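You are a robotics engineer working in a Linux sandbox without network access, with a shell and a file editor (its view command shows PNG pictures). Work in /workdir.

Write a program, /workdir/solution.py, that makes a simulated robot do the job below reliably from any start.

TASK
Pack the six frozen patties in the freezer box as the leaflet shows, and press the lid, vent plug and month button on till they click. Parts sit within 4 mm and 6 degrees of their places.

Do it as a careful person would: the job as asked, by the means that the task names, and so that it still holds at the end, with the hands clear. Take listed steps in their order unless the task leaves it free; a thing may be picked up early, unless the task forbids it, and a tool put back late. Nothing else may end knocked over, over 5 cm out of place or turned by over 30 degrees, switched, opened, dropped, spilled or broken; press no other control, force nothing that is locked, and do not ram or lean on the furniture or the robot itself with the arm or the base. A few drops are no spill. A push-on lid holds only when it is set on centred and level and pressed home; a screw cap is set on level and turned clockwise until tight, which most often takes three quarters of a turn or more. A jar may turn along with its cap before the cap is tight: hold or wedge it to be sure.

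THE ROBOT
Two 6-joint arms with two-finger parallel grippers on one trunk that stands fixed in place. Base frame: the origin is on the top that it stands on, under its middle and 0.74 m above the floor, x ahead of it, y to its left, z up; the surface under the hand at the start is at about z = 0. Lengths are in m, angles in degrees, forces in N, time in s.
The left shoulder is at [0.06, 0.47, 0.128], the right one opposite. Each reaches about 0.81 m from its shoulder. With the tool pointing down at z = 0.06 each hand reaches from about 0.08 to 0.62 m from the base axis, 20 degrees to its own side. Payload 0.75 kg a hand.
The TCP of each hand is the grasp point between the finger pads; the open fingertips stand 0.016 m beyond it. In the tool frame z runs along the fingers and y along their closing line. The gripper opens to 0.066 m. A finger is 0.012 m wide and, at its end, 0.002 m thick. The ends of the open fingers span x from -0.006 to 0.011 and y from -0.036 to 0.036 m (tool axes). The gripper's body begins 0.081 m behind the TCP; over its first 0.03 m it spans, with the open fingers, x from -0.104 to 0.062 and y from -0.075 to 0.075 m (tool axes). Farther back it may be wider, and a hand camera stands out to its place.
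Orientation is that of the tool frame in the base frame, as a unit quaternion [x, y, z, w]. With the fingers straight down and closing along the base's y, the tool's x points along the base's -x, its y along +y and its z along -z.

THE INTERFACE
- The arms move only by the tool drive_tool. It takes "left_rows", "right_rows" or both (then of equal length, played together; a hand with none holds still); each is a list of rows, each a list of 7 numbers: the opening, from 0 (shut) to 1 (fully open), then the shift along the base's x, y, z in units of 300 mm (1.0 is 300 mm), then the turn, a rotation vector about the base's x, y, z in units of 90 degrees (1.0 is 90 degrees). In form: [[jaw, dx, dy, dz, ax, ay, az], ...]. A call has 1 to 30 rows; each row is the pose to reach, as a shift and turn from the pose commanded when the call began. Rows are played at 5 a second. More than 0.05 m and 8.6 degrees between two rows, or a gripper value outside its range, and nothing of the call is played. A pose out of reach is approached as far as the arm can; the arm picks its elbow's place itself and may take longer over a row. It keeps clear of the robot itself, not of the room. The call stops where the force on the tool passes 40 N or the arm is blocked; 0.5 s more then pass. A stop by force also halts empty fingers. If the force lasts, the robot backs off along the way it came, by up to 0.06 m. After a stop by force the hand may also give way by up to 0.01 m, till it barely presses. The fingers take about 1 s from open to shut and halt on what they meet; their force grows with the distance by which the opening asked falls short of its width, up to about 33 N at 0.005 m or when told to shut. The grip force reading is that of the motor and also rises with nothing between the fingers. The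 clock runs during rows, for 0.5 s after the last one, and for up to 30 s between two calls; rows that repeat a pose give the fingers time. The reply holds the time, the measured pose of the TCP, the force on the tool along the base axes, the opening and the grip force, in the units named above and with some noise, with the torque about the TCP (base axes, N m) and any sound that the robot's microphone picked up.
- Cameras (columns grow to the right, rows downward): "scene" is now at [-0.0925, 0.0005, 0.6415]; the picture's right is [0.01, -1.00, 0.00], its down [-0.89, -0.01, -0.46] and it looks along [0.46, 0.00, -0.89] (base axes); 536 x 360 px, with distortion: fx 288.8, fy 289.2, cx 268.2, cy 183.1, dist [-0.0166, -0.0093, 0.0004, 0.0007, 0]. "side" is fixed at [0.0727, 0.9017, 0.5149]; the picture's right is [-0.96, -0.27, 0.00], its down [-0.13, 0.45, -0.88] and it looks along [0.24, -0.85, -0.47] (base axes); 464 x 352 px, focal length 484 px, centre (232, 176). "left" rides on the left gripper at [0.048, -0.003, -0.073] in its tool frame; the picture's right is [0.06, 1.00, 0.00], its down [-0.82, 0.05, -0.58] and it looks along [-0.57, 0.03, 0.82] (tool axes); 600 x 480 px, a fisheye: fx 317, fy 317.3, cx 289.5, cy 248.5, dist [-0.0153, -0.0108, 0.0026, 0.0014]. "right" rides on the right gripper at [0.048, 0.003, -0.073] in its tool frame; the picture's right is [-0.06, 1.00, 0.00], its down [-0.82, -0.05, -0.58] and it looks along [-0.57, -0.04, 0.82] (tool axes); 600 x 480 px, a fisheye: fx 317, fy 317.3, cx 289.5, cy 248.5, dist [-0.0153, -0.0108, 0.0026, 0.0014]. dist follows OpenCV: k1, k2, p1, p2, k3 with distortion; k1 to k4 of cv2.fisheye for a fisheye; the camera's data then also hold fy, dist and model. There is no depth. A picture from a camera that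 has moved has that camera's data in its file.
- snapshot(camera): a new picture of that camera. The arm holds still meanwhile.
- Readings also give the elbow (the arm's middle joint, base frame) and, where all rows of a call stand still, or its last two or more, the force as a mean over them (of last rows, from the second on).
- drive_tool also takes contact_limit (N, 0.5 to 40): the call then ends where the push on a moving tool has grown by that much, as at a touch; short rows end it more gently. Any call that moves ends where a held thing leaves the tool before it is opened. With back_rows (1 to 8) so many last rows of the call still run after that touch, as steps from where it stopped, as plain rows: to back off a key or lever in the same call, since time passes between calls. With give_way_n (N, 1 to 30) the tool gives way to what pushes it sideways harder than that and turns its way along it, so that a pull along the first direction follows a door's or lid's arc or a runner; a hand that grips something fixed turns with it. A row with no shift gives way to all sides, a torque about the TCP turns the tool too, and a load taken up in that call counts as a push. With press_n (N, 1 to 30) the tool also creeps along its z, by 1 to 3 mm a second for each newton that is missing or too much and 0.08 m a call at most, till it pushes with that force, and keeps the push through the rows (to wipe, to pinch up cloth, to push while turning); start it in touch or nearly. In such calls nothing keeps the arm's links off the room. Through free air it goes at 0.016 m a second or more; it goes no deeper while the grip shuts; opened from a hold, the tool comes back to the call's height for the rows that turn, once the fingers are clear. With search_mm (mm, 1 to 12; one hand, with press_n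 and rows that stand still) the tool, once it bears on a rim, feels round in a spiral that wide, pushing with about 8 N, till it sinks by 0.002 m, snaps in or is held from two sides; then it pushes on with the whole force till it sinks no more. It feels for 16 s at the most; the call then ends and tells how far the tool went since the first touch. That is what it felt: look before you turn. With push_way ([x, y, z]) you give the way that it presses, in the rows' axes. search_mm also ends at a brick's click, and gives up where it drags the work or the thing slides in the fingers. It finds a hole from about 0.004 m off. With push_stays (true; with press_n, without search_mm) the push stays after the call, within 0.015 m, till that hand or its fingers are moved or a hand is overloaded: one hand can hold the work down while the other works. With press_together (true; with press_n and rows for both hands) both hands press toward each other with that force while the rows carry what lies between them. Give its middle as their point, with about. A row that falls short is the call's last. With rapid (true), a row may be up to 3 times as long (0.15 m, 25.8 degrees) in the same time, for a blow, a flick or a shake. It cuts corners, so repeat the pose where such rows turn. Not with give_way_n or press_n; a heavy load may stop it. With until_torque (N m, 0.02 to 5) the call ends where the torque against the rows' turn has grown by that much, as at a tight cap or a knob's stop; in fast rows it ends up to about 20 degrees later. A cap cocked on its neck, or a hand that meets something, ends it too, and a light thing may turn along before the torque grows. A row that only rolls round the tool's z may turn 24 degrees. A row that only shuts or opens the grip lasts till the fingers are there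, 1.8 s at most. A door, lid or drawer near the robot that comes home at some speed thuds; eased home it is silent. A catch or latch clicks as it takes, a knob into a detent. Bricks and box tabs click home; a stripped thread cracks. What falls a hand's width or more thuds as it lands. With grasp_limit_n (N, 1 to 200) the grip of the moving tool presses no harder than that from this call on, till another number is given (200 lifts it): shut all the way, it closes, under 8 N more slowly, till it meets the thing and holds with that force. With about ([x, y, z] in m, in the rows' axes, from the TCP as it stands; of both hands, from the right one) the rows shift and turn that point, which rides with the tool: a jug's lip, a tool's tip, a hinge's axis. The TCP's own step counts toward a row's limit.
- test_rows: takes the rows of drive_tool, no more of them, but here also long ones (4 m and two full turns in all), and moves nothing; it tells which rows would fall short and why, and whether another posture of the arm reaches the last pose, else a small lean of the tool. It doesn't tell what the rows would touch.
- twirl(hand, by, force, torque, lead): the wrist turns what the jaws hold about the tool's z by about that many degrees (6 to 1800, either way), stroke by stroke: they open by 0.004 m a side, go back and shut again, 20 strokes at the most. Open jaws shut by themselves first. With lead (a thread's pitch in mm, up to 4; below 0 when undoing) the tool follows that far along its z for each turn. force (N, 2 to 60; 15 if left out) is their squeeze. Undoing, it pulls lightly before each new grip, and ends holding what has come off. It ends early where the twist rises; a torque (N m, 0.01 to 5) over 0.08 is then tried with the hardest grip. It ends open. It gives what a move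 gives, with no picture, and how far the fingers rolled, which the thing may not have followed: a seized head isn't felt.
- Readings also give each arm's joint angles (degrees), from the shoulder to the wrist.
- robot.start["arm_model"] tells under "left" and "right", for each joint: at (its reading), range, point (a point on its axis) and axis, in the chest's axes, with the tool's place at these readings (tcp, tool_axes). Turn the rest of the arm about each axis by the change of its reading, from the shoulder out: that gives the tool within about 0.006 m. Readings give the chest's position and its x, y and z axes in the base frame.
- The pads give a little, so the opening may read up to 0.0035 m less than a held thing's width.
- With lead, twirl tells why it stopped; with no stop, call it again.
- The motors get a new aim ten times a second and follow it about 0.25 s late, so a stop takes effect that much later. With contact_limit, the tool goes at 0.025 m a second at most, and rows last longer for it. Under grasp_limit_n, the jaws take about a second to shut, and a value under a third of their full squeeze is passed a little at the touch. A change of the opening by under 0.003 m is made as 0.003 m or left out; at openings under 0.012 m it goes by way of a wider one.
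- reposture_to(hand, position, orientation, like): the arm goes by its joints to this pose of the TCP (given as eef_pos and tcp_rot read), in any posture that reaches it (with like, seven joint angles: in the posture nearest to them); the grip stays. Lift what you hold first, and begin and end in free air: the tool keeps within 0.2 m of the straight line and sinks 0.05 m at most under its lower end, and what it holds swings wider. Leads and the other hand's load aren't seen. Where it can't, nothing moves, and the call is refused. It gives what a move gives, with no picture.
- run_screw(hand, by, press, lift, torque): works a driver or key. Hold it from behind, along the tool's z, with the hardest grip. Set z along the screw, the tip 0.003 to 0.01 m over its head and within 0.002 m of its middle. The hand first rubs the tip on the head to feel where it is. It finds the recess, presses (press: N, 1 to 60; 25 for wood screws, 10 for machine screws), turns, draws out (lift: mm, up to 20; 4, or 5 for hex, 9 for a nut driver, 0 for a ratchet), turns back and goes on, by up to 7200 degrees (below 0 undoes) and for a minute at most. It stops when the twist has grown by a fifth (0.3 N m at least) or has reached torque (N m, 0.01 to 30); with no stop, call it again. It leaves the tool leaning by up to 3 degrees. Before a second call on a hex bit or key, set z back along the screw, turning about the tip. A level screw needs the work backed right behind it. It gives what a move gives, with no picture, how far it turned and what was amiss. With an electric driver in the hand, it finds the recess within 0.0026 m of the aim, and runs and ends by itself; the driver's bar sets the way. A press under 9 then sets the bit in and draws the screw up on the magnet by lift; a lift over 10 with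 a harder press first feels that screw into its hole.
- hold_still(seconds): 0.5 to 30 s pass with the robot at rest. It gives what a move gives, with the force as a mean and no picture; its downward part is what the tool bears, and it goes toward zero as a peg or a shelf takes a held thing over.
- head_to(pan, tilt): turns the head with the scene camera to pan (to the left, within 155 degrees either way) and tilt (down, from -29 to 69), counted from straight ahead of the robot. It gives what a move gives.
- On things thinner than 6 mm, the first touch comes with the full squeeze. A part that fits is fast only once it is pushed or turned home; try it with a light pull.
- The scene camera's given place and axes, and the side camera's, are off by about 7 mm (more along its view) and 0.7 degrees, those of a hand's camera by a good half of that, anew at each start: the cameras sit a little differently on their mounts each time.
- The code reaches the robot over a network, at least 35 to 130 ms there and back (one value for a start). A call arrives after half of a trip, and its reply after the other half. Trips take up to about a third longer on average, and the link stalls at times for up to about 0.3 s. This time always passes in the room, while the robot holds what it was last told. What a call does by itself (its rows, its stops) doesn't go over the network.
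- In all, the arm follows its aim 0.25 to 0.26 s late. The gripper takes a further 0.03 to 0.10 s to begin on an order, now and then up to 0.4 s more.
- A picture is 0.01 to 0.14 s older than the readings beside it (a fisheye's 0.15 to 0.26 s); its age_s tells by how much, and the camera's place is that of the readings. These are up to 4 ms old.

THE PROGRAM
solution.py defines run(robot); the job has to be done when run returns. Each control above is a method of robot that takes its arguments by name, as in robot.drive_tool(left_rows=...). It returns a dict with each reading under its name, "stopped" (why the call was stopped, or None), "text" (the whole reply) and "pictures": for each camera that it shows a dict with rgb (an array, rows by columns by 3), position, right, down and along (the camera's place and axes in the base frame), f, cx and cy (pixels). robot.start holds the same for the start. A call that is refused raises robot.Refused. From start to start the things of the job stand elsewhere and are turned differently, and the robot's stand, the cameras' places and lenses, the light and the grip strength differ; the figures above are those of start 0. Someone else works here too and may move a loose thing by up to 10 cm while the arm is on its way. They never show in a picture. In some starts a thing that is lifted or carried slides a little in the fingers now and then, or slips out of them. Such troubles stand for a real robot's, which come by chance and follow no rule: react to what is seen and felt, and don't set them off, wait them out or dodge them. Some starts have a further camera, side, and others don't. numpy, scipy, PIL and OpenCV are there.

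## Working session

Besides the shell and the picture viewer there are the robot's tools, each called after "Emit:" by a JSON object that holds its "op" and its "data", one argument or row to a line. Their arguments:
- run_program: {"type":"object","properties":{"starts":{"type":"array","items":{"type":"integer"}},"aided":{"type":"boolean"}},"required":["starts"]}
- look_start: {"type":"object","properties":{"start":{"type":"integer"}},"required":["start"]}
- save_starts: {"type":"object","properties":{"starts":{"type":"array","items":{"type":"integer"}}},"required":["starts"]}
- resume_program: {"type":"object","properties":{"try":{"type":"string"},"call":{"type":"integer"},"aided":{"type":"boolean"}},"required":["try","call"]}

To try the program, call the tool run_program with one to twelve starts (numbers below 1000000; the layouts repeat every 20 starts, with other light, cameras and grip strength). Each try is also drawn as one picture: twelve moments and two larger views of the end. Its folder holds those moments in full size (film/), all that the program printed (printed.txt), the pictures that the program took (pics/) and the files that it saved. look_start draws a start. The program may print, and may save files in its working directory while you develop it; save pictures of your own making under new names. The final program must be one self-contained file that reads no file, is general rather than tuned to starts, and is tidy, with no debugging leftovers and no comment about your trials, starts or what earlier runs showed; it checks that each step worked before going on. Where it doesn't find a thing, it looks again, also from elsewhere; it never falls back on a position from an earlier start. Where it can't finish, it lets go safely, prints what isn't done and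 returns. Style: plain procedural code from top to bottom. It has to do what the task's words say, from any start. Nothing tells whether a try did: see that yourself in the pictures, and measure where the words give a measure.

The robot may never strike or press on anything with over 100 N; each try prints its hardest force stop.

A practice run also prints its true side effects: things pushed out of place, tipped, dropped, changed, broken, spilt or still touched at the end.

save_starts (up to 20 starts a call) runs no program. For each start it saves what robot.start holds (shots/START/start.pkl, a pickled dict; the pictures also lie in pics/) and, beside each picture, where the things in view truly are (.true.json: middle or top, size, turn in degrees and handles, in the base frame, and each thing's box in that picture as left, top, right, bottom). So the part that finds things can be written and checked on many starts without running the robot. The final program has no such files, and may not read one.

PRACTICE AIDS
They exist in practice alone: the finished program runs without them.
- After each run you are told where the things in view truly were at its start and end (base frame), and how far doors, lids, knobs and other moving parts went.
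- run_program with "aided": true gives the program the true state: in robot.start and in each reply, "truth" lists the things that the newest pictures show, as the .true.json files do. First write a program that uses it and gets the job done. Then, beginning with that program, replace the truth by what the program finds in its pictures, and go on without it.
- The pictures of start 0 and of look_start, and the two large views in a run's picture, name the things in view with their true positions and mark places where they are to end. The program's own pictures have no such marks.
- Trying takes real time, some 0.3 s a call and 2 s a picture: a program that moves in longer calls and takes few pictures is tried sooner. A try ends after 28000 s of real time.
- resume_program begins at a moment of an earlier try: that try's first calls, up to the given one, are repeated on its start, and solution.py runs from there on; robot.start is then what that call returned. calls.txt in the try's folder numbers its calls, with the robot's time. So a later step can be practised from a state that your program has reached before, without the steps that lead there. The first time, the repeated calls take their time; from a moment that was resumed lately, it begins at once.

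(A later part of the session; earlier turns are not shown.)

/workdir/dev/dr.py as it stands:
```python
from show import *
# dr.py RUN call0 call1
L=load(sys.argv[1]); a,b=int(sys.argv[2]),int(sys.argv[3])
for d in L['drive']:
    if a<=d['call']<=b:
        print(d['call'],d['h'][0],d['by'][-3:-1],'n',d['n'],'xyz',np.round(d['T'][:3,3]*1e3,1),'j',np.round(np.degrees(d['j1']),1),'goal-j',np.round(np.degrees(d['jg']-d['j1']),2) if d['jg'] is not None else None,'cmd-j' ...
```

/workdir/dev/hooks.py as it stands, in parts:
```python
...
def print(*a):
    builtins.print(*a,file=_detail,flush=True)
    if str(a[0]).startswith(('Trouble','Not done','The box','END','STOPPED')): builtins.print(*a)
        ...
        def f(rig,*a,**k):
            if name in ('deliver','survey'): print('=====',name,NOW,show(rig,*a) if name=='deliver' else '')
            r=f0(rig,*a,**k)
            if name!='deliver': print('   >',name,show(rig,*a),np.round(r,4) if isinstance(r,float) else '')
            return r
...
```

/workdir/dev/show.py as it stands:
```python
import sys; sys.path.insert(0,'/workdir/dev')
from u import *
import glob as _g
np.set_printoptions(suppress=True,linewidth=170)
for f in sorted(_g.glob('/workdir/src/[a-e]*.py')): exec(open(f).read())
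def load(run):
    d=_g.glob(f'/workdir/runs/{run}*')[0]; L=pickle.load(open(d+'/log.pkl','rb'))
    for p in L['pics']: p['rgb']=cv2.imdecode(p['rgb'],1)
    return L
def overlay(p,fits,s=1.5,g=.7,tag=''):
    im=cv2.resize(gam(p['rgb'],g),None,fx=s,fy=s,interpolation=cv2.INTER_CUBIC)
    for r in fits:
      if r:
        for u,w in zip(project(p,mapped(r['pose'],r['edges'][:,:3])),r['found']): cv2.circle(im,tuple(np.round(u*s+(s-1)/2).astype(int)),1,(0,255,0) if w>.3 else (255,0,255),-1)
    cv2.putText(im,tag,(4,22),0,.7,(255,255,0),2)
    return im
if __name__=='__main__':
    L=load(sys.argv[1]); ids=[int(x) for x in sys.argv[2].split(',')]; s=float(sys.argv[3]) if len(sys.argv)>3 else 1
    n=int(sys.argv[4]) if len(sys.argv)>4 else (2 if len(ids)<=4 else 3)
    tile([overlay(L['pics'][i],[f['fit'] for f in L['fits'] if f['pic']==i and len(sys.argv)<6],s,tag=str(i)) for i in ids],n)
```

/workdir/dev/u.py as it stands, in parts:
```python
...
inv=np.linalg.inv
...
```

```bash
cd /workdir/dev && python3 - <<'E'
from show import *
L=load('022_start125')
print([(i,p.get('call')) for i,p in enumerate(L['pics'])][18:24])
E
python3 dr.py 022_start125 120 175
```

```text
[(18, 115), (19, 117), (20, 119), (21, 142), (22, 169), (23, 202)]
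120 l ['move', 'drive'] n 4 xyz [149.2  39.2  98.8] j [77.2 19.9 88.5  1.7 74.6 79.3] goal-j [ 0.27 -0.18 -0.04 -0.2   0.25 -0.05] cmd-j [ 0.11  0.64  0.33 -0.09  0.11  0.1 ] F [ 1. -4.  4.]
121 l ['move', 'drive'] n 4 xyz [147.1  40.4  99.6] j [77.6 19.8 88.5  1.4 75.  79.2] goal-j [-0.08 -0.05 -0.09  0.08 -0.16  0.02] cmd-j [ 0.08 -0.69 -0.05 -0.03 -0.02 -0.13] F [ 1. -4. -6.]
122 l ['move', 'drive'] n 4 xyz [148.   38.6 103.8] j [77.3 19.3 88.4  1.8 74.8 79.2] goal-j [ 0.14  0.37  0.1  -0.25  0.07  0.05] cmd-j [-0.02 -0.45 -0.27 -0.14 -0.07  0.05] F [ 1. -3. -3.]
123 l ['move', 'drive'] n 4 xyz [147.2  40.4  98.1] j [77.6 20.  88.5  1.3 75.  79.2] goal-j [-0.13 -0.29 -0.04  0.24 -0.18  0.07] cmd-j [ 0.03  0.54  0.33  0.13 -0.04  0.22] F [-0.  1.  2.]
124 l ['move', 'drive'] n 4 xyz [148.6  38.7 101.2] j [77.3 19.6 88.5  1.6 74.6 79.4] goal-j [ 0.14  0.1  -0.01 -0.07  0.26 -0.13] cmd-j [-0.02 -0.72  0.06  0.04  0.12  0.02] F [  3. -10.  -3.]
125 l ['move', 'drive'] n 4 xyz [146.8  40.3 101.5] j [77.6 19.5 88.5  1.4 75.1 79. ] goal-j [-0.12  0.17 -0.04  0.1  -0.24  0.26] cmd-j [ 0.04  0.17 -0.03 -0.01 -0.1   0.11] F [ 0.  1. -1.]
126 l ['move', 'drive'] n 4 xyz [148.1  39.   99.5] j [77.4 19.8 88.5  1.5 74.7 79. ] goal-j [ 0.05 -0.12  0.    0.02  0.16  0.24] cmd-j [-0.11  0.7  -0.37  0.13  0.02  0.39] F [-2.  5.  1.]
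127 l ['move', 'drive'] n 4 xyz [146.7  40.3  95.9] j [77.6 19.9 89.1  1.5 74.1 79.6] goal-j [-0.11  0.13 -0.12  0.03 -0.12 -0.36] cmd-j [ 0.05  0.95  0.25  0.14 -0.26 -0.21] F [ 1. -2.  3.]
128 l ['move', 'drive'] n 4 xyz [148.1  39.6  92.4] j [77.4 20.1 89.5  1.5 73.3 79.2] goal-j [ 0.06  0.15 -0.04  0.01  0.04  0.05] cmd-j [-0.1   0.97  0.32  0.12 -0.1  -0.1 ] F [-0. -2.  4.]
129 l ['move', 'drive'] n 5 xyz [148.1  39.5  82.7] j [77.4 20.7 90.5  1.6 71.6 79.1] goal-j [ 0.09  0.2  -0.1  -0.06  0.12  0.14] cmd-j [ 0.25  1.02  0.27  0.05 -0.02  0.29] F [ 1. -1.  4.]
130 l ['move', 'drive'] n 5 xyz [147.9  40.2  71.3] j [77.4 21.7 91.3  1.5 70.3 79.2] goal-j [ 0.06 -0.1   0.05  0.01 -0.24  0.08] cmd-j [ 0.22  0.72  0.42 -0.1  -0.38  0.23] F [ 0. -2.  4.]
131 l ['move', 'drive'] n 5 xyz [147.8  39.7  58.6] j [77.4 22.6 92.5  1.6 68.  79.2] goal-j [ 0.05 -0.14 -0.16 -0.05  0.25  0.06] cmd-j [ 0.21  0.68  0.21 -0.1   0.11  0.21] F [ 1. -4.  3.]
132 l ['move', 'drive'] n 5 xyz [148.   39.9  51. ] j [77.4 23.1 93.3  1.6 66.4 79.1] goal-j [ 0.08  0.34 -0.1  -0.07 -0.09  0.14] cmd-j [ 0.24  1.16  0.27 -0.18 -0.23  0.3 ] F [ 0. -2.  4.]
133 l ['move', 'drive'] n 4 xyz [147.9  39.5  44.4] j [77.4 23.7 93.7  1.6 65.5 79.1] goal-j [ 0.07  0.03 -0.17 -0.07  0.27  0.15] cmd-j [ 0.23  0.85  0.2  -0.18  0.13  0.31] F [ 0. -1.  3.]
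134 l ['move', 'drive'] n 4 xyz [147.5  40.6  35.8] j [77.4 24.6 94.1  1.6 64.7 79.1] goal-j [ 0.05 -0.34 -0.15 -0.08  0.08  0.15] cmd-j [ 0.21  0.48  0.22 -0.19 -0.06  0.31] F [-1.  7.  0.]
135 l ['f', 'release'] n 0 xyz [147.4  40.7  35.7] j [77.4 24.6 94.1  1.6 64.7 79.1] goal-j None cmd-j [ 0.2   0.82  0.35 -0.19 -0.14  0.31] F [-0.  0.  3.]
136 l ['move', 'drive'] n 5 xyz [147.3  39.4  43.5] j [77.5 24.2 93.1  1.6 66.2 79.3] goal-j [-0.05 -0.27  0.42  0.01 -0.23 -0.2 ] cmd-j [ 0.15 -1.09  0.05 -0.18 -0.09  0.1 ] F [-0. -1. -9.]
137 l ['move', 'drive'] n 6 xyz [149.1  39.3  63.7] j [77.3 22.2 92.1  1.6 68.5 78.7] goal-j [0.16 0.31 0.14 0.03 0.17 0.41] cmd-j [ 0.   -0.51 -0.23 -0.07  0.31  0.26] F [-0. -0. -5.]
138 l ['move', 'drive'] n 7 xyz [146.9  41.2 105.4] j [77.4 19.3 88.1  1.7 76.  78.9] goal-j [ 0.01  0.17 -0.18 -0.14  0.06  0.19] cmd-j [ 0.17 -0.65 -0.55 -0.03  0.2   0.34] F [ 0.  1. -7.]
139 l ['move', 'drive'] n 5 xyz [145.3  39.6 114.4] j [77.6 19.  86.8  1.8 77.5 79.2] goal-j [-0.21 -0.13  0.38 -0.1  -0.19 -0.26] cmd-j [-0.05 -0.95  0.01 -0.   -0.05 -0.11] F [-0. -1. -6.]
140 l ['move', 'drive'] n 5 xyz [148.6  41.2 139.2] j [77.2 17.8 83.8  1.8 81.8 78.9] goal-j [ 0.24 -0.09 -0.02 -0.07  0.12  0.06] cmd-j [ 0.08 -0.91 -0.39 -0.18  0.26 -0.09] F [ 0. -1. -6.]
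141 l ['move', 'drive'] n 4 xyz [148.1  38.3 140.8] j [77.5 18.  83.1  1.4 81.9 78.7] goal-j [-0.23 -0.07  0.26  0.11 -0.18  0.14] cmd-j [-0.07  0.46 -0.11 -0.   -0.32 -0.01] F [-2. 11. -3.]
143 l ['secure', 'touch'] n 0 xyz [148.3  36.9 141.4] j [77.5 18.2 82.7  1.4 82.1 78.7] goal-j None cmd-j [ 0.15  0.21  0.06 -0.12 -0.49 -0.16] F [-2.  9. -2.]
144 l ['move', 'drive'] n 13 xyz [141.8  42.1  49.5] j [78.2 23.  93.9  1.5 66.5 79.4] goal-j [ 0.03  0.14 -0.51 -0.01 -0.01 -0.06] cmd-j [ 0.19  0.96 -0.14  0.1  -0.15  0.09] F [-0. -2.  4.]
145 l ['move', 'drive'] n 4 xyz [142.1  39.6  49.9] j [78.2 23.3 93.3  1.5 66.6 79. ] goal-j [ 0.   -0.15  0.06 -0.02 -0.11  0.31] cmd-j [ 0.16  0.67 -0.31 -0.01 -0.26  0.16] F [-1.  6.  0.]
146 l ['move', 'drive'] n 4 xyz [142.   39.7  47.7] j [78.2 23.4 93.6  1.5 66.2 79.4] goal-j [-0.    0.09  0.15 -0.01 -0.4  -0.07] cmd-j [ 0.16  0.91  0.51 -0.13 -0.54  0.08] F [ 0. -2.  5.]
147 l ['move', 'drive'] n 4 xyz [142.1  39.9  44.7] j [78.2 23.7 93.7  1.5 65.9 79.4] goal-j [ 0.01 -0.14  0.11  0.01 -0.3  -0.07] cmd-j [ 0.15  0.68  0.48 -0.1  -0.44 -0.22] F [-0.  0.  4.]
148 l ['move', 'drive'] n 4 xyz [142.2  38.4  42.6] j [78.2 23.9 93.9  1.5 65.1 79.4] goal-j [-0.02 -0.07  0.09 -0.    0.14 -0.07] cmd-j [ 0.14  0.75  0.46 -0.07 -0.   -0.22] F [ 0. -2.  4.]
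149 l ['f', 'drag'] n 2 xyz [142.3  38.6  42.1] j [78.2 23.9 94.   1.6 64.9 79.4] goal-j None cmd-j [ 0.17  1.02  0.36 -0.11  0.02 -0.2 ] F [ 1. -3.  8.]
150 l ['f', 'drag'] n 2 xyz [142.3  38.6  42.1] j [78.2 23.8 94.1  1.6 64.8 79.4] goal-j None cmd-j [ 0.2   1.29  0.37 -0.15  0.16 -0.22] F [0. 0. 9.]
151 l ['f', 'drag'] n 2 xyz [142.3  38.4  42. ] j [78.2 23.8 94.2  1.5 64.6 79.5] goal-j None cmd-j [ 0.2   1.59  0.3  -0.13  0.46 -0.3 ] F [ 1. -3. 13.]
152 l ['f', 'drag'] n 2 xyz [142.2  38.4  42. ] j [78.2 23.8 94.2  1.5 64.6 79.6] goal-j None cmd-j [ 0.47  1.65  0.21 -0.14  0.62 -0.18] F [ 0.  4. 11.]
153 l ['f', 'drag'] n 2 xyz [142.1  38.5  42. ] j [78.2 23.8 94.2  1.5 64.6 79.6] goal-j None cmd-j [ 0.72  1.7   0.12 -0.09  0.76  0.03] F [ 1.  3. 10.]
154 l ['f', 'drag'] n 2 xyz [141.4  39.   42. ] j [78.4 23.9 93.9  1.3 65.2 80.1] goal-j None cmd-j [ 0.84  1.61  0.27  0.14  0.4  -0.28] F [1. 6. 8.]
155 l ['f', 'drag'] n 2 xyz [141.   39.1  42. ] j [78.5 23.9 94.   1.2 65.2 80.2] goal-j None cmd-j [ 0.96  1.6   0.28  0.32  0.26 -0.48] F [ 2.  6. 10.]
156 l ['f', 'drag'] n 2 xyz [140.6  38.7  42. ] j [78.5 23.9 93.9  1.3 65.2 80.1] goal-j None cmd-j [ 1.1   1.58  0.33  0.35  0.2  -0.48] F [ 3. -3. 14.]
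157 l ['f', 'drag'] n 2 xyz [140.4  38.7  42. ] j [78.5 23.9 94.   1.3 65.1 80.1] goal-j None cmd-j [ 1.23  1.58  0.32  0.43  0.16 -0.55] F [ 4. -2. 14.]
158 l ['f', 'drag'] n 2 xyz [140.   38.5  42. ] j [78.5 23.9 94.   1.4 65.1 79.9] goal-j None cmd-j [ 1.34  1.57  0.33  0.44  0.12 -0.41] F [ 3.  1. 13.]
159 l ['f', 'drag'] n 2 xyz [139.6  38.3  42. ] j [78.6 23.9 94.   1.4 65.  79.9] goal-j None cmd-j [ 1.39  1.57  0.33  0.52  0.13 -0.36] F [ 3.  1. 14.]
160 l ['f', 'drag'] n 2 xyz [139.2  38.2  42. ] j [78.7 23.9 94.   1.3 65.  79.9] goal-j None cmd-j [ 1.41  1.57  0.34  0.62  0.12 -0.31] F [ 3.  3. 13.]
161 l ['f', 'drag'] n 2 xyz [138.8  38.1  42. ] j [78.7 23.9 94.   1.3 64.9 79.9] goal-j None cmd-j [ 1.41  1.58  0.31  0.7   0.15 -0.28] F [ 4. -2. 13.]
162 l ['f', 'drag'] n 2 xyz [138.5  37.9  42.2] j [78.8 23.9 94.   1.3 65.  79.9] goal-j None cmd-j [ 1.39  1.6   0.33  0.78  0.15 -0.22] F [ 4.  3. 12.]
163 l ['f', 'drag'] n 2 xyz [132.7  37.1  42.1] j [79.5 23.9 94.   1.5 65.  79.9] goal-j None cmd-j [ 0.67  1.61  0.29  0.75  0.16 -0.21] F [2. 2. 9.]
164 l ['move', 'drive'] n 4 xyz [132.4  37.1  42.1] j [79.4 23.9 94.   1.7 65.  80. ] goal-j [ 0.06 -0.03  0.04 -0.23 -0.06 -0.09] cmd-j [ 0.42  0.99  0.33  0.08  0.1  -0.3 ] F [ 1. -1.  7.]
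165 l ['move', 'drive'] n 5 xyz [130.9  35.5  50.3] j [79.6 23.3 93.2  1.8 66.2 79.9] goal-j [-0.19 -0.09  0.2  -0.1   0.08  0.13] cmd-j [ 0.17 -0.91 -0.17  0.18  0.22 -0.11] F [ 1. -1. -6.]
166 l ['move', 'drive'] n 6 xyz [135.1  37.5  67.1] j [79.2 21.6 92.3  1.4 68.6 80.2] goal-j [ 0.25  0.21 -0.34  0.26  0.48 -0.22] cmd-j [ 0.09 -0.61 -0.71  0.15  0.62 -0.07] F [-0. -0. -6.]
167 l ['move', 'drive'] n 9 xyz [131.5  35.8 140.7] j [79.6 17.7 83.6  1.6 81.5 80.3] goal-j [-0.17 -0.1   0.28  0.04 -0.05 -0.22] cmd-j [-0.01 -0.92 -0.09  0.15  0.09 -0.37] F [ 1.  0. -6.]
168 l ['move', 'drive'] n 4 xyz [139.   38.9 141.4] j [78.6 17.6 83.6  1.5 81.9 79.8] goal-j [ 0.14 -0.02  0.3   0.01 -0.38 -0.32] cmd-j [-0.02 -0.84  0.67 -0.1  -0.24 -0.47] F [  4. -14.   0.]
170 l ['secure', 'touch'] n 0 xyz [140.1  39.8 142.1] j [78.4 17.5 83.7  1.6 82.1 79.4] goal-j None cmd-j [ 0.06 -0.73  0.56 -0.25 -0.08  0.23] F [ 1. -5. -2.]
171 l ['move', 'drive'] n 13 xyz [131.5  38.5  50.3] j [79.6 23.  93.7  1.4 66.4 80.8] goal-j [-0.06  0.09 -0.32  0.07  0.16 -0.01] cmd-j [ 0.1   0.91  0.05 -0.04  0.02  0.14] F [ 1. -2.  4.]
172 l ['move', 'drive'] n 4 xyz [131.7  38.6  49.6] j [79.6 23.2 93.6  1.4 66.5 80.6] goal-j [-0.02 -0.06 -0.21  0.07  0.02  0.12] cmd-j [-0.18  0.76 -0.58  0.17  0.17  0.16] F [-2.  9. -0.]
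173 l ['move', 'drive'] n 4 xyz [132.5  36.6  52. ] j [79.5 23.1 93.1  1.5 66.7 80.8] goal-j [ 0.07 -0.04  0.26 -0.01 -0.18 -0.05] cmd-j [-0.09  0.29 -0.11  0.1  -0.04  0.1 ] F [-1.  8. -2.]
174 l ['move', 'drive'] n 4 xyz [131.5  36.4  51.5] j [79.6 23.1 93.2  1.5 66.5 80.5] goal-j [-0.05 -0.04  0.16 -0.07  0.02  0.24] cmd-j [ 0.11 -0.07  0.53 -0.01 -0.12  0.09] F [ 1. -7.  1.]
175 l ['move', 'drive'] n 4 xyz [132.1  39.3  48.5] j [79.4 23.1 93.8  1.6 66.3 80.5] goal-j [ 0.12 -0.06 -0.44 -0.11  0.23  0.27] cmd-j [-0.04 -0.48 -0.07 -0.22  0.26  0.42] F [  2. -12.  -1.]
```

```bash
cd /workdir/dev && cat > t10.py <<'E'
from show import *
import glob
rows=[]
for pre in sys.argv[1:]:
  for d in sorted(glob.glob('/workdir/runs/%s_*'%pre)):
    L=pickle.load(open(d+'/log.pkl','rb')); D=L['drive']
    for i,x in enumerate(D):
        if 'release' in x['by'] and 'set_jaw' in x['by'] and D[i-1]['held']=='patty' and 'deliver' in ' '.join(x['by']+['deliver']) and x['T'][0,3]<0.33:
            call=lambda f:L['pics'][f['pic']]['call']
            R=[f for f in L['fits'] if f['what']=='rack' and f['fit']]
            P=[f for f in L['fits'] if f['what']=='patty' and f['fit']]
            H=[f for f in L['fits'] if f['what']=='held patty' and f['fit'] and call(f)<x['call']][-1]
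            try:
                ra=[f for f in R if call(f)<x['call']][-1]; rb=[f for f in R if call(f)>x['call']][0]; p=[f for f in P if call(f)>x['call']][0]
            except IndexError: continue
            held=(D[i-1]['T']@H['grip'])[:3,3]
            loc=(np.linalg.inv(rb['pose'])@p['pose'])[:3,3]; s=np.sign(loc[0]); 
            loc0=(np.linalg.inv(ra['pose'])@np.r_[held,1])[:3]
            w=np.sign(rb['pose'][0,0])
            off=np.array([(loc[0]-s*0.0435)*w,loc[1]*w])*1e3; off0=np.array([(loc0[0]-s*0.0435)*w,loc0[1]*w])*1e3
            rows.append((round((ra['pose'][2,3]-0.004)/0.022),'near' if s*w<0 else 'far ',d[-12:],x['h'][0],'z %.1f'%(D[i-1]['T'][2,3]*1e3),'gap %.1f'%((loc0[2]-0.004)*1e3),'open +%.1f'%((x['op']-D[i-1]['op'])*1e3),'held off',np.round(off0,1),'after',np.round(off,1),'%.1f'%np.linalg.norm(off),'rack moved',np.round((rb['pose']-ra['pose'])[:2,3]*1e3,1),'Fz %.0f %.0f'%(D[i-1]['F'][2],D[i+1]['F'][2])))
for r in sorted(rows,key=lambda r:r[:3]): print(*r)
E
python3 t10.py 022 018
```

```text
0 far  018_start109 l z 39.8 gap 7.3 open +3.8 held off [-3.6  0.6] after [-3.4 -0. ] 3.4 rack moved [-0.1  0.2] Fz 3 -6
0 far  018_start111 l z 39.4 gap 7.4 open +2.9 held off [-3.4  1.3] after [-3.1  0.9] 3.2 rack moved [-0.1  0.4] Fz 4 -5
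0 far  018_start112 l z 39.0 gap 6.4 open +2.8 held off [-4.1  0.8] after [-2.6  0.3] 2.6 rack moved [0.4 0. ] Fz 3 -6
0 far  018_start113 l z 40.5 gap 8.9 open +3.8 held off [-4.1  1. ] after [-3.   0.3] 3.0 rack moved [0.1 0.1] Fz 4 -6
0 far  018_start115 l z 39.5 gap 7.9 open +3.8 held off [-3.   1.1] after [-2.8  2.4] 3.7 rack moved [0.  0.9] Fz 4 -6
0 far  018_start116 l z 39.0 gap 7.4 open +3.5 held off [-4.7  0.8] after [-1.2  0. ] 1.2 rack moved [0.7 0.2] Fz 1 -6
0 far  022_start123 l z 40.2 gap 9.3 open +3.8 held off [-0.2  0.6] after [0.2 2. ] 2.0 rack moved [-0.1  0.6] Fz 4 -5
0 far  022_start124 l z 39.2 gap 6.7 open +2.8 held off [-0.7  1.2] after [-2.3 -0.3] 2.3 rack moved [0.3 0.7] Fz 4 -6
0 far  022_start125 l z 39.9 gap 8.1 open +3.4 held off [-0.3  1.4] after [-0.9  0.8] 1.2 rack moved [-0.  -0.1] Fz 4 -7
0 far  022_start126 l z 38.5 gap 8.0 open +3.6 held off [-0.9  0.8] after [-1.1  0.8] 1.3 rack moved [0.  0.5] Fz 4 -6
0 far  022_start127 l z 38.6 gap 7.2 open +2.8 held off [0.1 0. ] after [0.6 0.4] 0.8 rack moved [ 0.2 -0.3] Fz 2 -6
0 far  022_start128 l z 38.8 gap 5.9 open +2.6 held off [-1.4 -0.4] after [-3.5  0.8] 3.5 rack moved [ 2. -1.] Fz 4 -6
0 far  022_start129 l z 37.5 gap 5.3 open +2.3 held off [-0.1 -0.8] after [-1.5  0.5] 1.6 rack moved [ 0.6 -1.1] Fz 2 -5
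0 far  022_start130 l z 37.9 gap 6.8 open +2.5 held off [-1.   1.5] after [-2.  -0.3] 2.0 rack moved [2.4 1.3] Fz 3 -6
0 far  022_start131 l z 40.0 gap 9.1 open +3.1 held off [-0.4 -0.3] after [-1.3  1.8] 2.2 rack moved [ 0.5 -2.2] Fz 5 -6
0 far  022_start132 l z 37.5 gap 4.8 open +2.3 held off [-1.   1.3] after [-0.9  0.8] 1.2 rack moved [ 1.7 -1.1] Fz 1 -5
0 near 018_start109 l z 39.0 gap 7.4 open +3.5 held off [-4.1  0.8] after [-4.8  1.6] 5.1 rack moved [-1.1  1.5] Fz 2 -6
0 near 018_start111 l z 38.8 gap 6.4 open +3.0 held off [-4.5  0.7] after [-4.2  0.6] 4.2 rack moved [-1.  -0.1] Fz 3 -6
0 near 018_start112 l z 39.2 gap 7.7 open +3.0 held off [-3.8  0.2] after [-4.2 -0.6] 4.3 rack moved [0.2 0.1] Fz 3 -4
0 near 018_start113 l z 39.7 gap 9.8 open +3.6 held off [-3.8  1.1] after [-1.9  0.8] 2.0 rack moved [-1.5  0.3] Fz 3 -6
0 near 018_start115 l z 39.1 gap 6.2 open +3.0 held off [-3.2  0.8] after [-4.2  1.5] 4.4 rack moved [0.3 0.9] Fz 4 -6
0 near 018_start116 l z 38.9 gap 4.6 open +3.1 held off [-4.7  0.7] after [-4.7  1.1] 4.8 rack moved [0.2 1.1] Fz 4 -5
0 near 022_start123 l z 38.4 gap 7.2 open +3.8 held off [-0.4  0.1] after [0.2 1.2] 1.2 rack moved [-0.8  0.6] Fz 3 -7
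0 near 022_start124 l z 38.9 gap 7.6 open +3.1 held off [0.8 0.9] after [0.6 1.2] 1.3 rack moved [-1.  -0.2] Fz 3 -6
0 near 022_start125 l z 35.8 gap 3.6 open +2.5 held off [-0.2  1.3] after [4.2 0.6] 4.3 rack moved [-10.2  -0.4] Fz 0 -9
0 near 022_start126 l z 38.0 gap 5.5 open +3.6 held off [ 0.2 -0. ] after [-0.1 -1.1] 1.1 rack moved [-0.8 -0.9] Fz 3 -8
0 near 022_start127 l z 38.9 gap 7.7 open +3.2 held off [-0.7  0.7] after [-1.2  2.1] 2.4 rack moved [-0.7 -0.5] Fz 4 -6
0 near 022_start128 l z 38.3 gap 5.5 open +3.4 held off [-0.4 -0. ] after [-1.4  0.1] 1.4 rack moved [-0.4 -0.5] Fz 4 -5
0 near 022_start129 l z 38.5 gap 6.0 open +3.7 held off [0.9 0.4] after [2.  2.7] 3.4 rack moved [-0.2 -0.8] Fz 3 -5
0 near 022_start130 l z 39.2 gap 5.8 open +3.3 held off [0.4 0.3] after [1.1 0.7] 1.3 rack moved [-1.1  1.2] Fz 4 -6
0 near 022_start131 l z 38.3 gap 6.7 open +3.3 held off [-0.5  1.4] after [0.3 0.7] 0.8 rack moved [-0.8 -1.2] Fz 2 -5
0 near 022_start132 l z 39.6 gap 8.0 open +3.2 held off [ 0.6 -0.1] after [3.1 1.1] 3.3 rack moved [-0.7 -0.5] Fz 4 -7
1 far  018_start109 r z 53.4 gap 1.0 open +4.1 held off [0.9 0.4] after [ 0.8 -1.3] 1.5 rack moved [0.3 1.7] Fz 7 -6
1 far  018_start111 r z 56.2 gap 1.4 open +4.0 held off [1.5 1.6] after [0.4 0.5] 0.7 rack moved [0.3 1.3] Fz 11 -4
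1 far  018_start112 r z 54.7 gap 0.5 open +4.0 held off [0.7 1.4] after [ 0.2 -2. ] 2.0 rack moved [ 0.  -0.1] Fz 9 -6
1 far  018_start113 r z 53.4 gap 1.8 open +4.1 held off [-0.3  0.1] after [-0.2  2.9] 2.9 rack moved [-0.9 -1.4] Fz 6 -4
1 far  018_start115 r z 54.9 gap 0.8 open +4.2 held off [2.  1.1] after [ 1.8 -0.2] 1.8 rack moved [0.2 0.3] Fz 6 -4
1 far  018_start116 r z 54.8 gap 1.3 open +3.8 held off [0.5 0.4] after [0.3 0.4] 0.5 rack moved [ 0.1 -0.1] Fz 6 -6
1 far  022_start123 r z 56.2 gap 0.3 open +4.2 held off [0.3 1.3] after [ 0.5 -1.5] 1.5 rack moved [ 0.5 -0.7] Fz 7 -4
1 far  022_start124 r z 53.1 gap 0.4 open +5.2 held off [0.3 2.1] after [0.3 0.4] 0.5 rack moved [ 0.3 -0.4] Fz 5 -5
1 far  022_start125 r z 55.0 gap 0.8 open +4.0 held off [0.2 0.9] after [0.2 1.2] 1.2 rack moved [0.5 1. ] Fz 9 -7
1 far  022_start126 r z 54.3 gap 0.3 open +4.4 held off [0.5 0.6] after [-1.1 -1.4] 1.8 rack moved [-0.5 -1.3] Fz 13 -5
1 far  022_start127 r z 53.5 gap 0.7 open +4.0 held off [0.8 0.3] after [1.  1.6] 1.9 rack moved [-0.4 -0.4] Fz 8 -6
1 far  022_start128 r z 55.8 gap 0.4 open +4.0 held off [-0.4  1.4] after [-0.2  0.2] 0.3 rack moved [-0.  -0.8] Fz 8 -5
1 far  022_start129 r z 56.0 gap 0.8 open +3.0 held off [1.  1.9] after [0.8 0.6] 1.0 rack moved [0.5 0.3] Fz 6 -6
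1 far  022_start130 r z 54.0 gap 0.8 open +4.2 held off [0.5 0.5] after [-0.2 -1.8] 1.8 rack moved [ 0.9 -0.5] Fz 12 -5
1 far  022_start131 r z 53.7 gap 0.6 open +3.9 held off [-0.2  0.6] after [0.1 0.2] 0.2 rack moved [-0.  -0.3] Fz 6 -6
1 far  022_start132 r z 54.5 gap 1.1 open +4.1 held off [0.6 1.1] after [ 0.5 -1.6] 1.6 rack moved [-0.2  0.3] Fz 12 -5
1 near 018_start109 l z 55.0 gap 0.3 open +4.0 held off [ 4.5 -2.5] after [ 4.1 -1.2] 4.3 rack moved [-0.  -0.1] Fz 12 -6
1 near 018_start111 l z 56.3 gap 1.4 open +4.0 held off [ 4.2 -1.3] after [ 5.  -1.3] 5.1 rack moved [-0.9 -0.2] Fz 4 -6
1 near 018_start112 l z 54.3 gap 0.8 open +4.0 held off [ 4.2 -1.7] after [3.5 1.6] 3.9 rack moved [0.4 0.2] Fz 6 -6
1 near 018_start113 l z 53.7 gap 0.6 open +4.0 held off [ 4.8 -1.8] after [3.9 2.5] 4.6 rack moved [-0.4  0.2] Fz 9 -5
1 near 018_start115 l z 52.2 gap 0.1 open +3.1 held off [ 4.7 -0.9] after [ 4.5 -0.3] 4.5 rack moved [0.3 0.1] Fz 12 -6
1 near 018_start116 l z 55.8 gap 0.6 open +4.2 held off [ 3.4 -1.7] after [ 4.2 -0.4] 4.2 rack moved [ 0.5 -0.1] Fz 8 -5
1 near 022_start123 l z 52.8 gap 0.7 open +3.8 held off [ 0.2 -0. ] after [0.5 0.5] 0.7 rack moved [-0.6  0.2] Fz 10 -5
1 near 022_start124 l z 53.0 gap 0.5 open +4.0 held off [-0.1 -1.5] after [-1.5  2.6] 3.0 rack moved [-0.1  0.7] Fz 12 -6
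1 near 022_start125 l z 55.1 gap 0.8 open +4.0 held off [ 0.4 -0.6] after [0.2 0. ] 0.2 rack moved [-1.   0.2] Fz 9 -7
1 near 022_start126 l z 55.4 gap 1.2 open +4.0 held off [ 0.5 -0.9] after [ 0.4 -0.9] 1.0 rack moved [-0.2 -0. ] Fz 8 -6
1 near 022_start127 l z 53.8 gap 0.5 open +4.0 held off [ 0.  -1.6] after [-0.5  1.3] 1.4 rack moved [ 0.1 -0.2] Fz 9 -7
1 near 022_start128 l z 54.9 gap 0.9 open +4.0 held off [ 0.4 -1.2] after [ 0.4 -1.5] 1.5 rack moved [0.3 0.1] Fz 10 -4
1 near 022_start129 l z 56.1 gap 1.0 open +3.8 held off [ 0.7 -1.9] after [ 0.2 -1.4] 1.4 rack moved [ 0.2 -0.2] Fz 12 -5
1 near 022_start130 l z 54.3 gap 1.0 open +4.0 held off [ 0.2 -0.7] after [0.  0.9] 0.9 rack moved [ 0.  -0.2] Fz 13 -6
1 near 022_start131 l z 53.4 gap 0.9 open +3.9 held off [-0.3 -1.5] after [-0.7 -0.1] 0.7 rack moved [ 0.3 -0.1] Fz 7 -6
1 near 022_start132 l z 53.2 gap 0.4 open +4.1 held off [-0.2 -0.9] after [-0.3 -0.8] 0.8 rack moved [-0.7  1.2] Fz 12 -5
2 far  018_start109 r z 75.6 gap 1.4 open +4.1 held off [-4.8 -0.5] after [-3.5 -0.2] 3.5 rack moved [-1.  0.] Fz 8 -6
2 far  018_start111 r z 77.2 gap 1.2 open +4.0 held off [-3.7 -0.2] after [-3.5 -0.7] 3.6 rack moved [-0.4 -0.2] Fz 11 -5
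2 far  018_start112 r z 74.4 gap 0.9 open +3.1 held off [0.8 4.1] after [0.6 2.9] 3.0 rack moved [ 0.2 -0.1] Fz 1 -5
2 far  018_start113 r z 73.1 gap 1.3 open +4.1 held off [-3.6 -0.1] after [-3.3  0.5] 3.3 rack moved [-0.9  0.9] Fz 6 -4
2 far  018_start115 r z 76.7 gap 1.2 open +3.8 held off [-4.3  0.2] after [-3.5 -1. ] 3.6 rack moved [-0.9  0.1] Fz 9 -5
2 far  018_start116 r z 75.7 gap 1.0 open +4.2 held off [-4.1 -0.1] after [-3.4 -0. ] 3.4 rack moved [-1.2 -0.8] Fz 11 -6
2 far  022_start123 r z 75.7 gap 0.5 open +3.8 held off [0.2 1.5] after [-1.8  0.5] 1.9 rack moved [ 0.5 -0.2] Fz 6 -3
2 far  022_start124 r z 75.0 gap 1.0 open +4.0 held off [0.6 0.9] after [-0.1  0.1] 0.1 rack moved [ 0.1 -0.1] Fz 6 -5
2 far  022_start125 r z 75.2 gap 0.2 open +4.0 held off [0.1 0.3] after [ 0.1 -0.4] 0.4 rack moved [0.3 0.4] Fz 9 -5
2 far  022_start126 r z 75.5 gap 1.0 open +4.0 held off [0.2 1. ] after [-0.4 -0. ] 0.4 rack moved [-0.1  1.2] Fz 6 -5
2 far  022_start127 r z 76.4 gap 0.7 open +3.6 held off [1.1 0.7] after [0.3 0.5] 0.6 rack moved [ 0.2 -0.2] Fz 8 -4
2 far  022_start128 r z 76.7 gap 0.4 open +3.1 held off [0.1 0.5] after [0.2 0.5] 0.5 rack moved [ 0.3 -0.3] Fz 10 -6
2 far  022_start129 r z 76.1 gap 0.4 open +4.1 held off [1.  0.4] after [ 0.5 -0.5] 0.8 rack moved [0.3 0.2] Fz 8 -6
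2 far  022_start130 r z 77.1 gap 0.7 open +5.7 held off [0.9 0.1] after [-2.5 -0.8] 2.6 rack moved [0.1 0.6] Fz 6 -2
2 far  022_start131 r z 76.6 gap 0.3 open +3.9 held off [0.7 1.4] after [ 0.2 -0.2] 0.3 rack moved [0.3 0.5] Fz 12 -6
2 far  022_start132 r z 76.5 gap 1.3 open +4.0 held off [0.9 0.9] after [0.9 0.7] 1.1 rack moved [0.  0.2] Fz 9 -5
2 near 018_start109 r z 74.0 gap 1.1 open +4.0 held off [-1.1 -1.3] after [-4.3 -0.3] 4.3 rack moved [0.5 0.5] Fz 11 -6
2 near 018_start111 r z 77.5 gap 0.5 open +4.0 held off [-0.  -0.6] after [-0.1 -1.2] 1.2 rack moved [-0.2  0. ] Fz 9 -6
2 near 018_start112 r z 78.3 gap 0.3 open +4.0 held off [4.  1.3] after [3.5 1.2] 3.7 rack moved [0.1 0.2] Fz 7 -6
2 near 018_start113 r z 75.9 gap 0.8 open +4.0 held off [ 0.6 -1.8] after [-0.1 -2. ] 2.0 rack moved [-0.3  0.2] Fz 3 -6
2 near 018_start115 r z 73.3 gap 0.9 open +4.1 held off [ 0.2 -1.3] after [ 0.6 -1.4] 1.5 rack moved [-0.1 -0.3] Fz 8 -6
2 near 018_start116 r z 74.6 gap 0.9 open +4.2 held off [ 1.1 -1.3] after [ 0.5 -3.8] 3.8 rack moved [-0.2  0.7] Fz 8 -6
2 near 022_start123 r z 79.4 gap 0.4 open +3.8 held off [-0.6  1. ] after [-0.4  0.7] 0.8 rack moved [ 0.  -0.4] Fz 7 -6
2 near 022_start124 r z 77.2 gap 0.3 open +4.0 held off [-0.4  0.8] after [0. 0.] 0.0 rack moved [0.  0.6] Fz 12 -4
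2 near 022_start125 r z 79.1 gap 1.3 open +4.1 held off [0.4 1.1] after [1.2 0.7] 1.4 rack moved [-1.1  0.4] Fz 6 -6
2 near 022_start126 r z 74.0 gap 0.6 open +4.0 held off [-0.   0.8] after [-0.1 -0.3] 0.4 rack moved [-0.6  0.5] Fz 10 -5
2 near 022_start127 r z 73.9 gap 0.7 open +4.0 held off [-0.   0.1] after [-0.5 -0.5] 0.7 rack moved [ 0.1 -0.3] Fz 7 -6
2 near 022_start128 r z 77.2 gap 1.0 open +4.0 held off [-0.   1.1] after [0.7 1. ] 1.2 rack moved [-0.1  0.1] Fz 10 -5
2 near 022_start129 r z 76.2 gap 0.3 open +3.1 held off [-0.2  1.7] after [-0.2  0.9] 0.9 rack moved [-0.2  0.3] Fz 8 -6
2 near 022_start130 r z 76.6 gap 0.6 open +4.0 held off [0.8 0.7] after [ 0.8 -1.6] 1.7 rack moved [-0.2  0.5] Fz 10 -7
2 near 022_start131 r z 71.5 gap 0.2 open +3.9 held off [0.1 1.8] after [-0.1  0.7] 0.7 rack moved [0.  0.2] Fz 12 -6
2 near 022_start132 r z 75.6 gap 0.7 open +3.7 held off [0.5 1.2] after [-0.1 -0.3] 0.3 rack moved [-0.1 -0.7] Fz 11 -7
```

```bash
cd /workdir/dev && grep -n -B14 -A6 "Trouble" ../runs/022_start125/detail.txt | cut -c1-180; grep -n -B6 -A12 "ASKEW" ../runs/022_start129/detail.txt | cut -c1-180
```

```text
175-   > release opening 0.0568 
176-  [75] rack 0.72 n149 at [162.3  36.1  48. ] 0.5 moved [0.3 0.4 0.  0.1] true [0.183, 0.034] z0.048 y0.0 t0
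177-  [75] patty 0.98 n60 at [205.9  36.1  51.5] 0.5 moved [ 0.1 -0.4 -0.4  0. ] true [0.226, 0.034] z0.052 y-40.0 t0
178-   > check_seat off patty [ 0.1 -0.4 -0.4] 
179-  [76] box 0.73 n192 at [190.7  38.1  73. ] 0.2 moved [28.4  2.  -0.  -0.4] true [0.183, 0.035] z0.0 y180.0 t0
180-  [77] box 0.87 n143 at [190.8  37.9  73. ] 0.2 moved [ 0.1 -0.2  0.   0. ] true [0.183, 0.035] z0.0 y180.0 t0
181-   > lower z 0.0710 miss [-0.4 -0.1  0.  -0.2  0.   0. ] F [ 0.9 -1.1  4.1] -0.0
182-   > grasp box left yaw 0 wrist 71 lean -0 room 0.098 opening 0.0026 
183-   > lower z 0.0695 miss [-0.4  0.3 -1.4 -0.  -0.  -0. ] F [-0.7  0.   5.9] 0.0014
184-   > release opening 0.0147 
185-  [78] box 0.91 n213 at [189.9  39.3  73. ] -0.1 moved [-0.5 -0.4 -0.  -0.1] true [0.182, 0.037] z0.0 y179.0 t0
186-  [79] box 0.79 n209 at [160.7  38.3  73. ] -0.1 moved [-29.2  -1.    0.1  -0. ] true [0.182, 0.037] z0.0 y179.0 t0
187-===== deliver [1101.4, 582] ('patty', [0.48, -0.075])
188-  [80] patty 0.98 n60 at [463.1 -53.6   2.1] -0.0 moved [-16.9  21.4   0.1  -0. ] true [0.482, -0.069] z0.004 y-180.0 t0
189:Trouble: a place is out of the right arm's reach
190-===== survey [1107.2, 584] 
191-  [81] scene
192-  [82] box 0.88 n200 at [189.8  39.3  73. ] -0.1 moved [-6.2 19.2 -0.   3.1] true [0.182, 0.037] z0.0 y179.0 t0
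193-   > survey leaflet [0.551 0.159] lid[ 475 -195] patty[485 -63] plug[163 547] button[105 -85] 
194-  [83] box 0.80 n210 at [160.8  38.3  73. ] -0.1 moved [-29.  -1.   0.  -0.] true [0.182, 0.037] z0.0 y179.0 t0
195-===== deliver [1150.1, 596] ('patty', [0.485, -0.063])
12-   > release opening 0.0146 
13-  [6] box 0.92 n213 at [189.3  43.4  73. ] -0.2 moved [-0.5 -1.  -0.  -0.2] true [0.184, 0.044] z0.0 y179.0 t0
14-  [7] box 0.90 n216 at [189.1  43.4  73. ] -0.2 moved [-0.2  0.1 -0.   0.1] true [0.184, 0.044] z0.0 y179.0 t0
15-===== deliver [103.3, 44] ('rack', [0.298, 0.507])
16-  [8] rack 0.83 n231 at [291.8 513.4   4.9] -89.1 moved [-5.7  5.9  2.9  0.9] true [0.295, 0.508] z0.004 y-90.0 t0
17-  [9] rack NOT FOUND true [0.319, 0.49] z0.004 y-90.0 t0
18:  [10] rack ASKEW 6 0.64 n112 at [313.3 500.2  12.1] -87.9 moved [ 21.5 -13.2   7.3   1. ] true [0.319, 0.49] z0.004 y-90.0 t0
19-   > lower z 0.0387 miss [-1.4  0.2  1.1  0.3  0.1  0. ] F [ 0.3 -0.7  4. ] -0.0011
20-   > grasp rack left yaw 2 wrist -5 lean 5 room 0.120 opening 0.0075 
21-  [11] held rack 0.59 n123 at [-10.2   0.8  25.1] change [-2.4  0.7  1.  -1.1 -5.2  0.4]
22-  [12] held rack 0.64 n124 at [-10.3   0.2  27.7] change [-0.2 -0.6  2.5  0.7 -0.7 -0.1]
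23-  [12] box 1.00 n97 at [188.6  45.3  72.9] 0.1 moved [-0.5  1.8 -0.1  0.2] true [0.184, 0.044] z0.0 y179.0 t0
24-  [13] held rack 0.73 n124 at [-10.5  -0.5  31.3] change [-0.2 -0.8  3.6  1.8  0.3  0.1]
25-  [13] box 1.00 n93 at [188.6  45.4  72.9] 0.1 moved [-0.   0.1 -0.  -0. ] true [0.184, 0.044] z0.0 y179.0 t0
26-  [14] held rack 0.74 n124 at [-10.5  -0.4  31.3] change [0.  0.1 0.1 0.1 0.1 0. ]
27-   > lower z 0.0992 miss [ 0.1 -0.4  1.5  0.   0.  -0. ] F [ 1.1 -0.4  3.8] -0.0015
28-   > lower z 0.0351 miss [-0.   0.4 -1.8  0.2 -0.1 -0.3] F [ 0.8 -1.2  6.8] 0.0018
29-   > release opening 0.0194 
30-  [15] box 0.90 n210 at [188.6  44.8  73.1] -0.3 moved [-0.1 -0.5  0.2 -0.3] true [0.184, 0.044] z0.0 y179.0 t0
```

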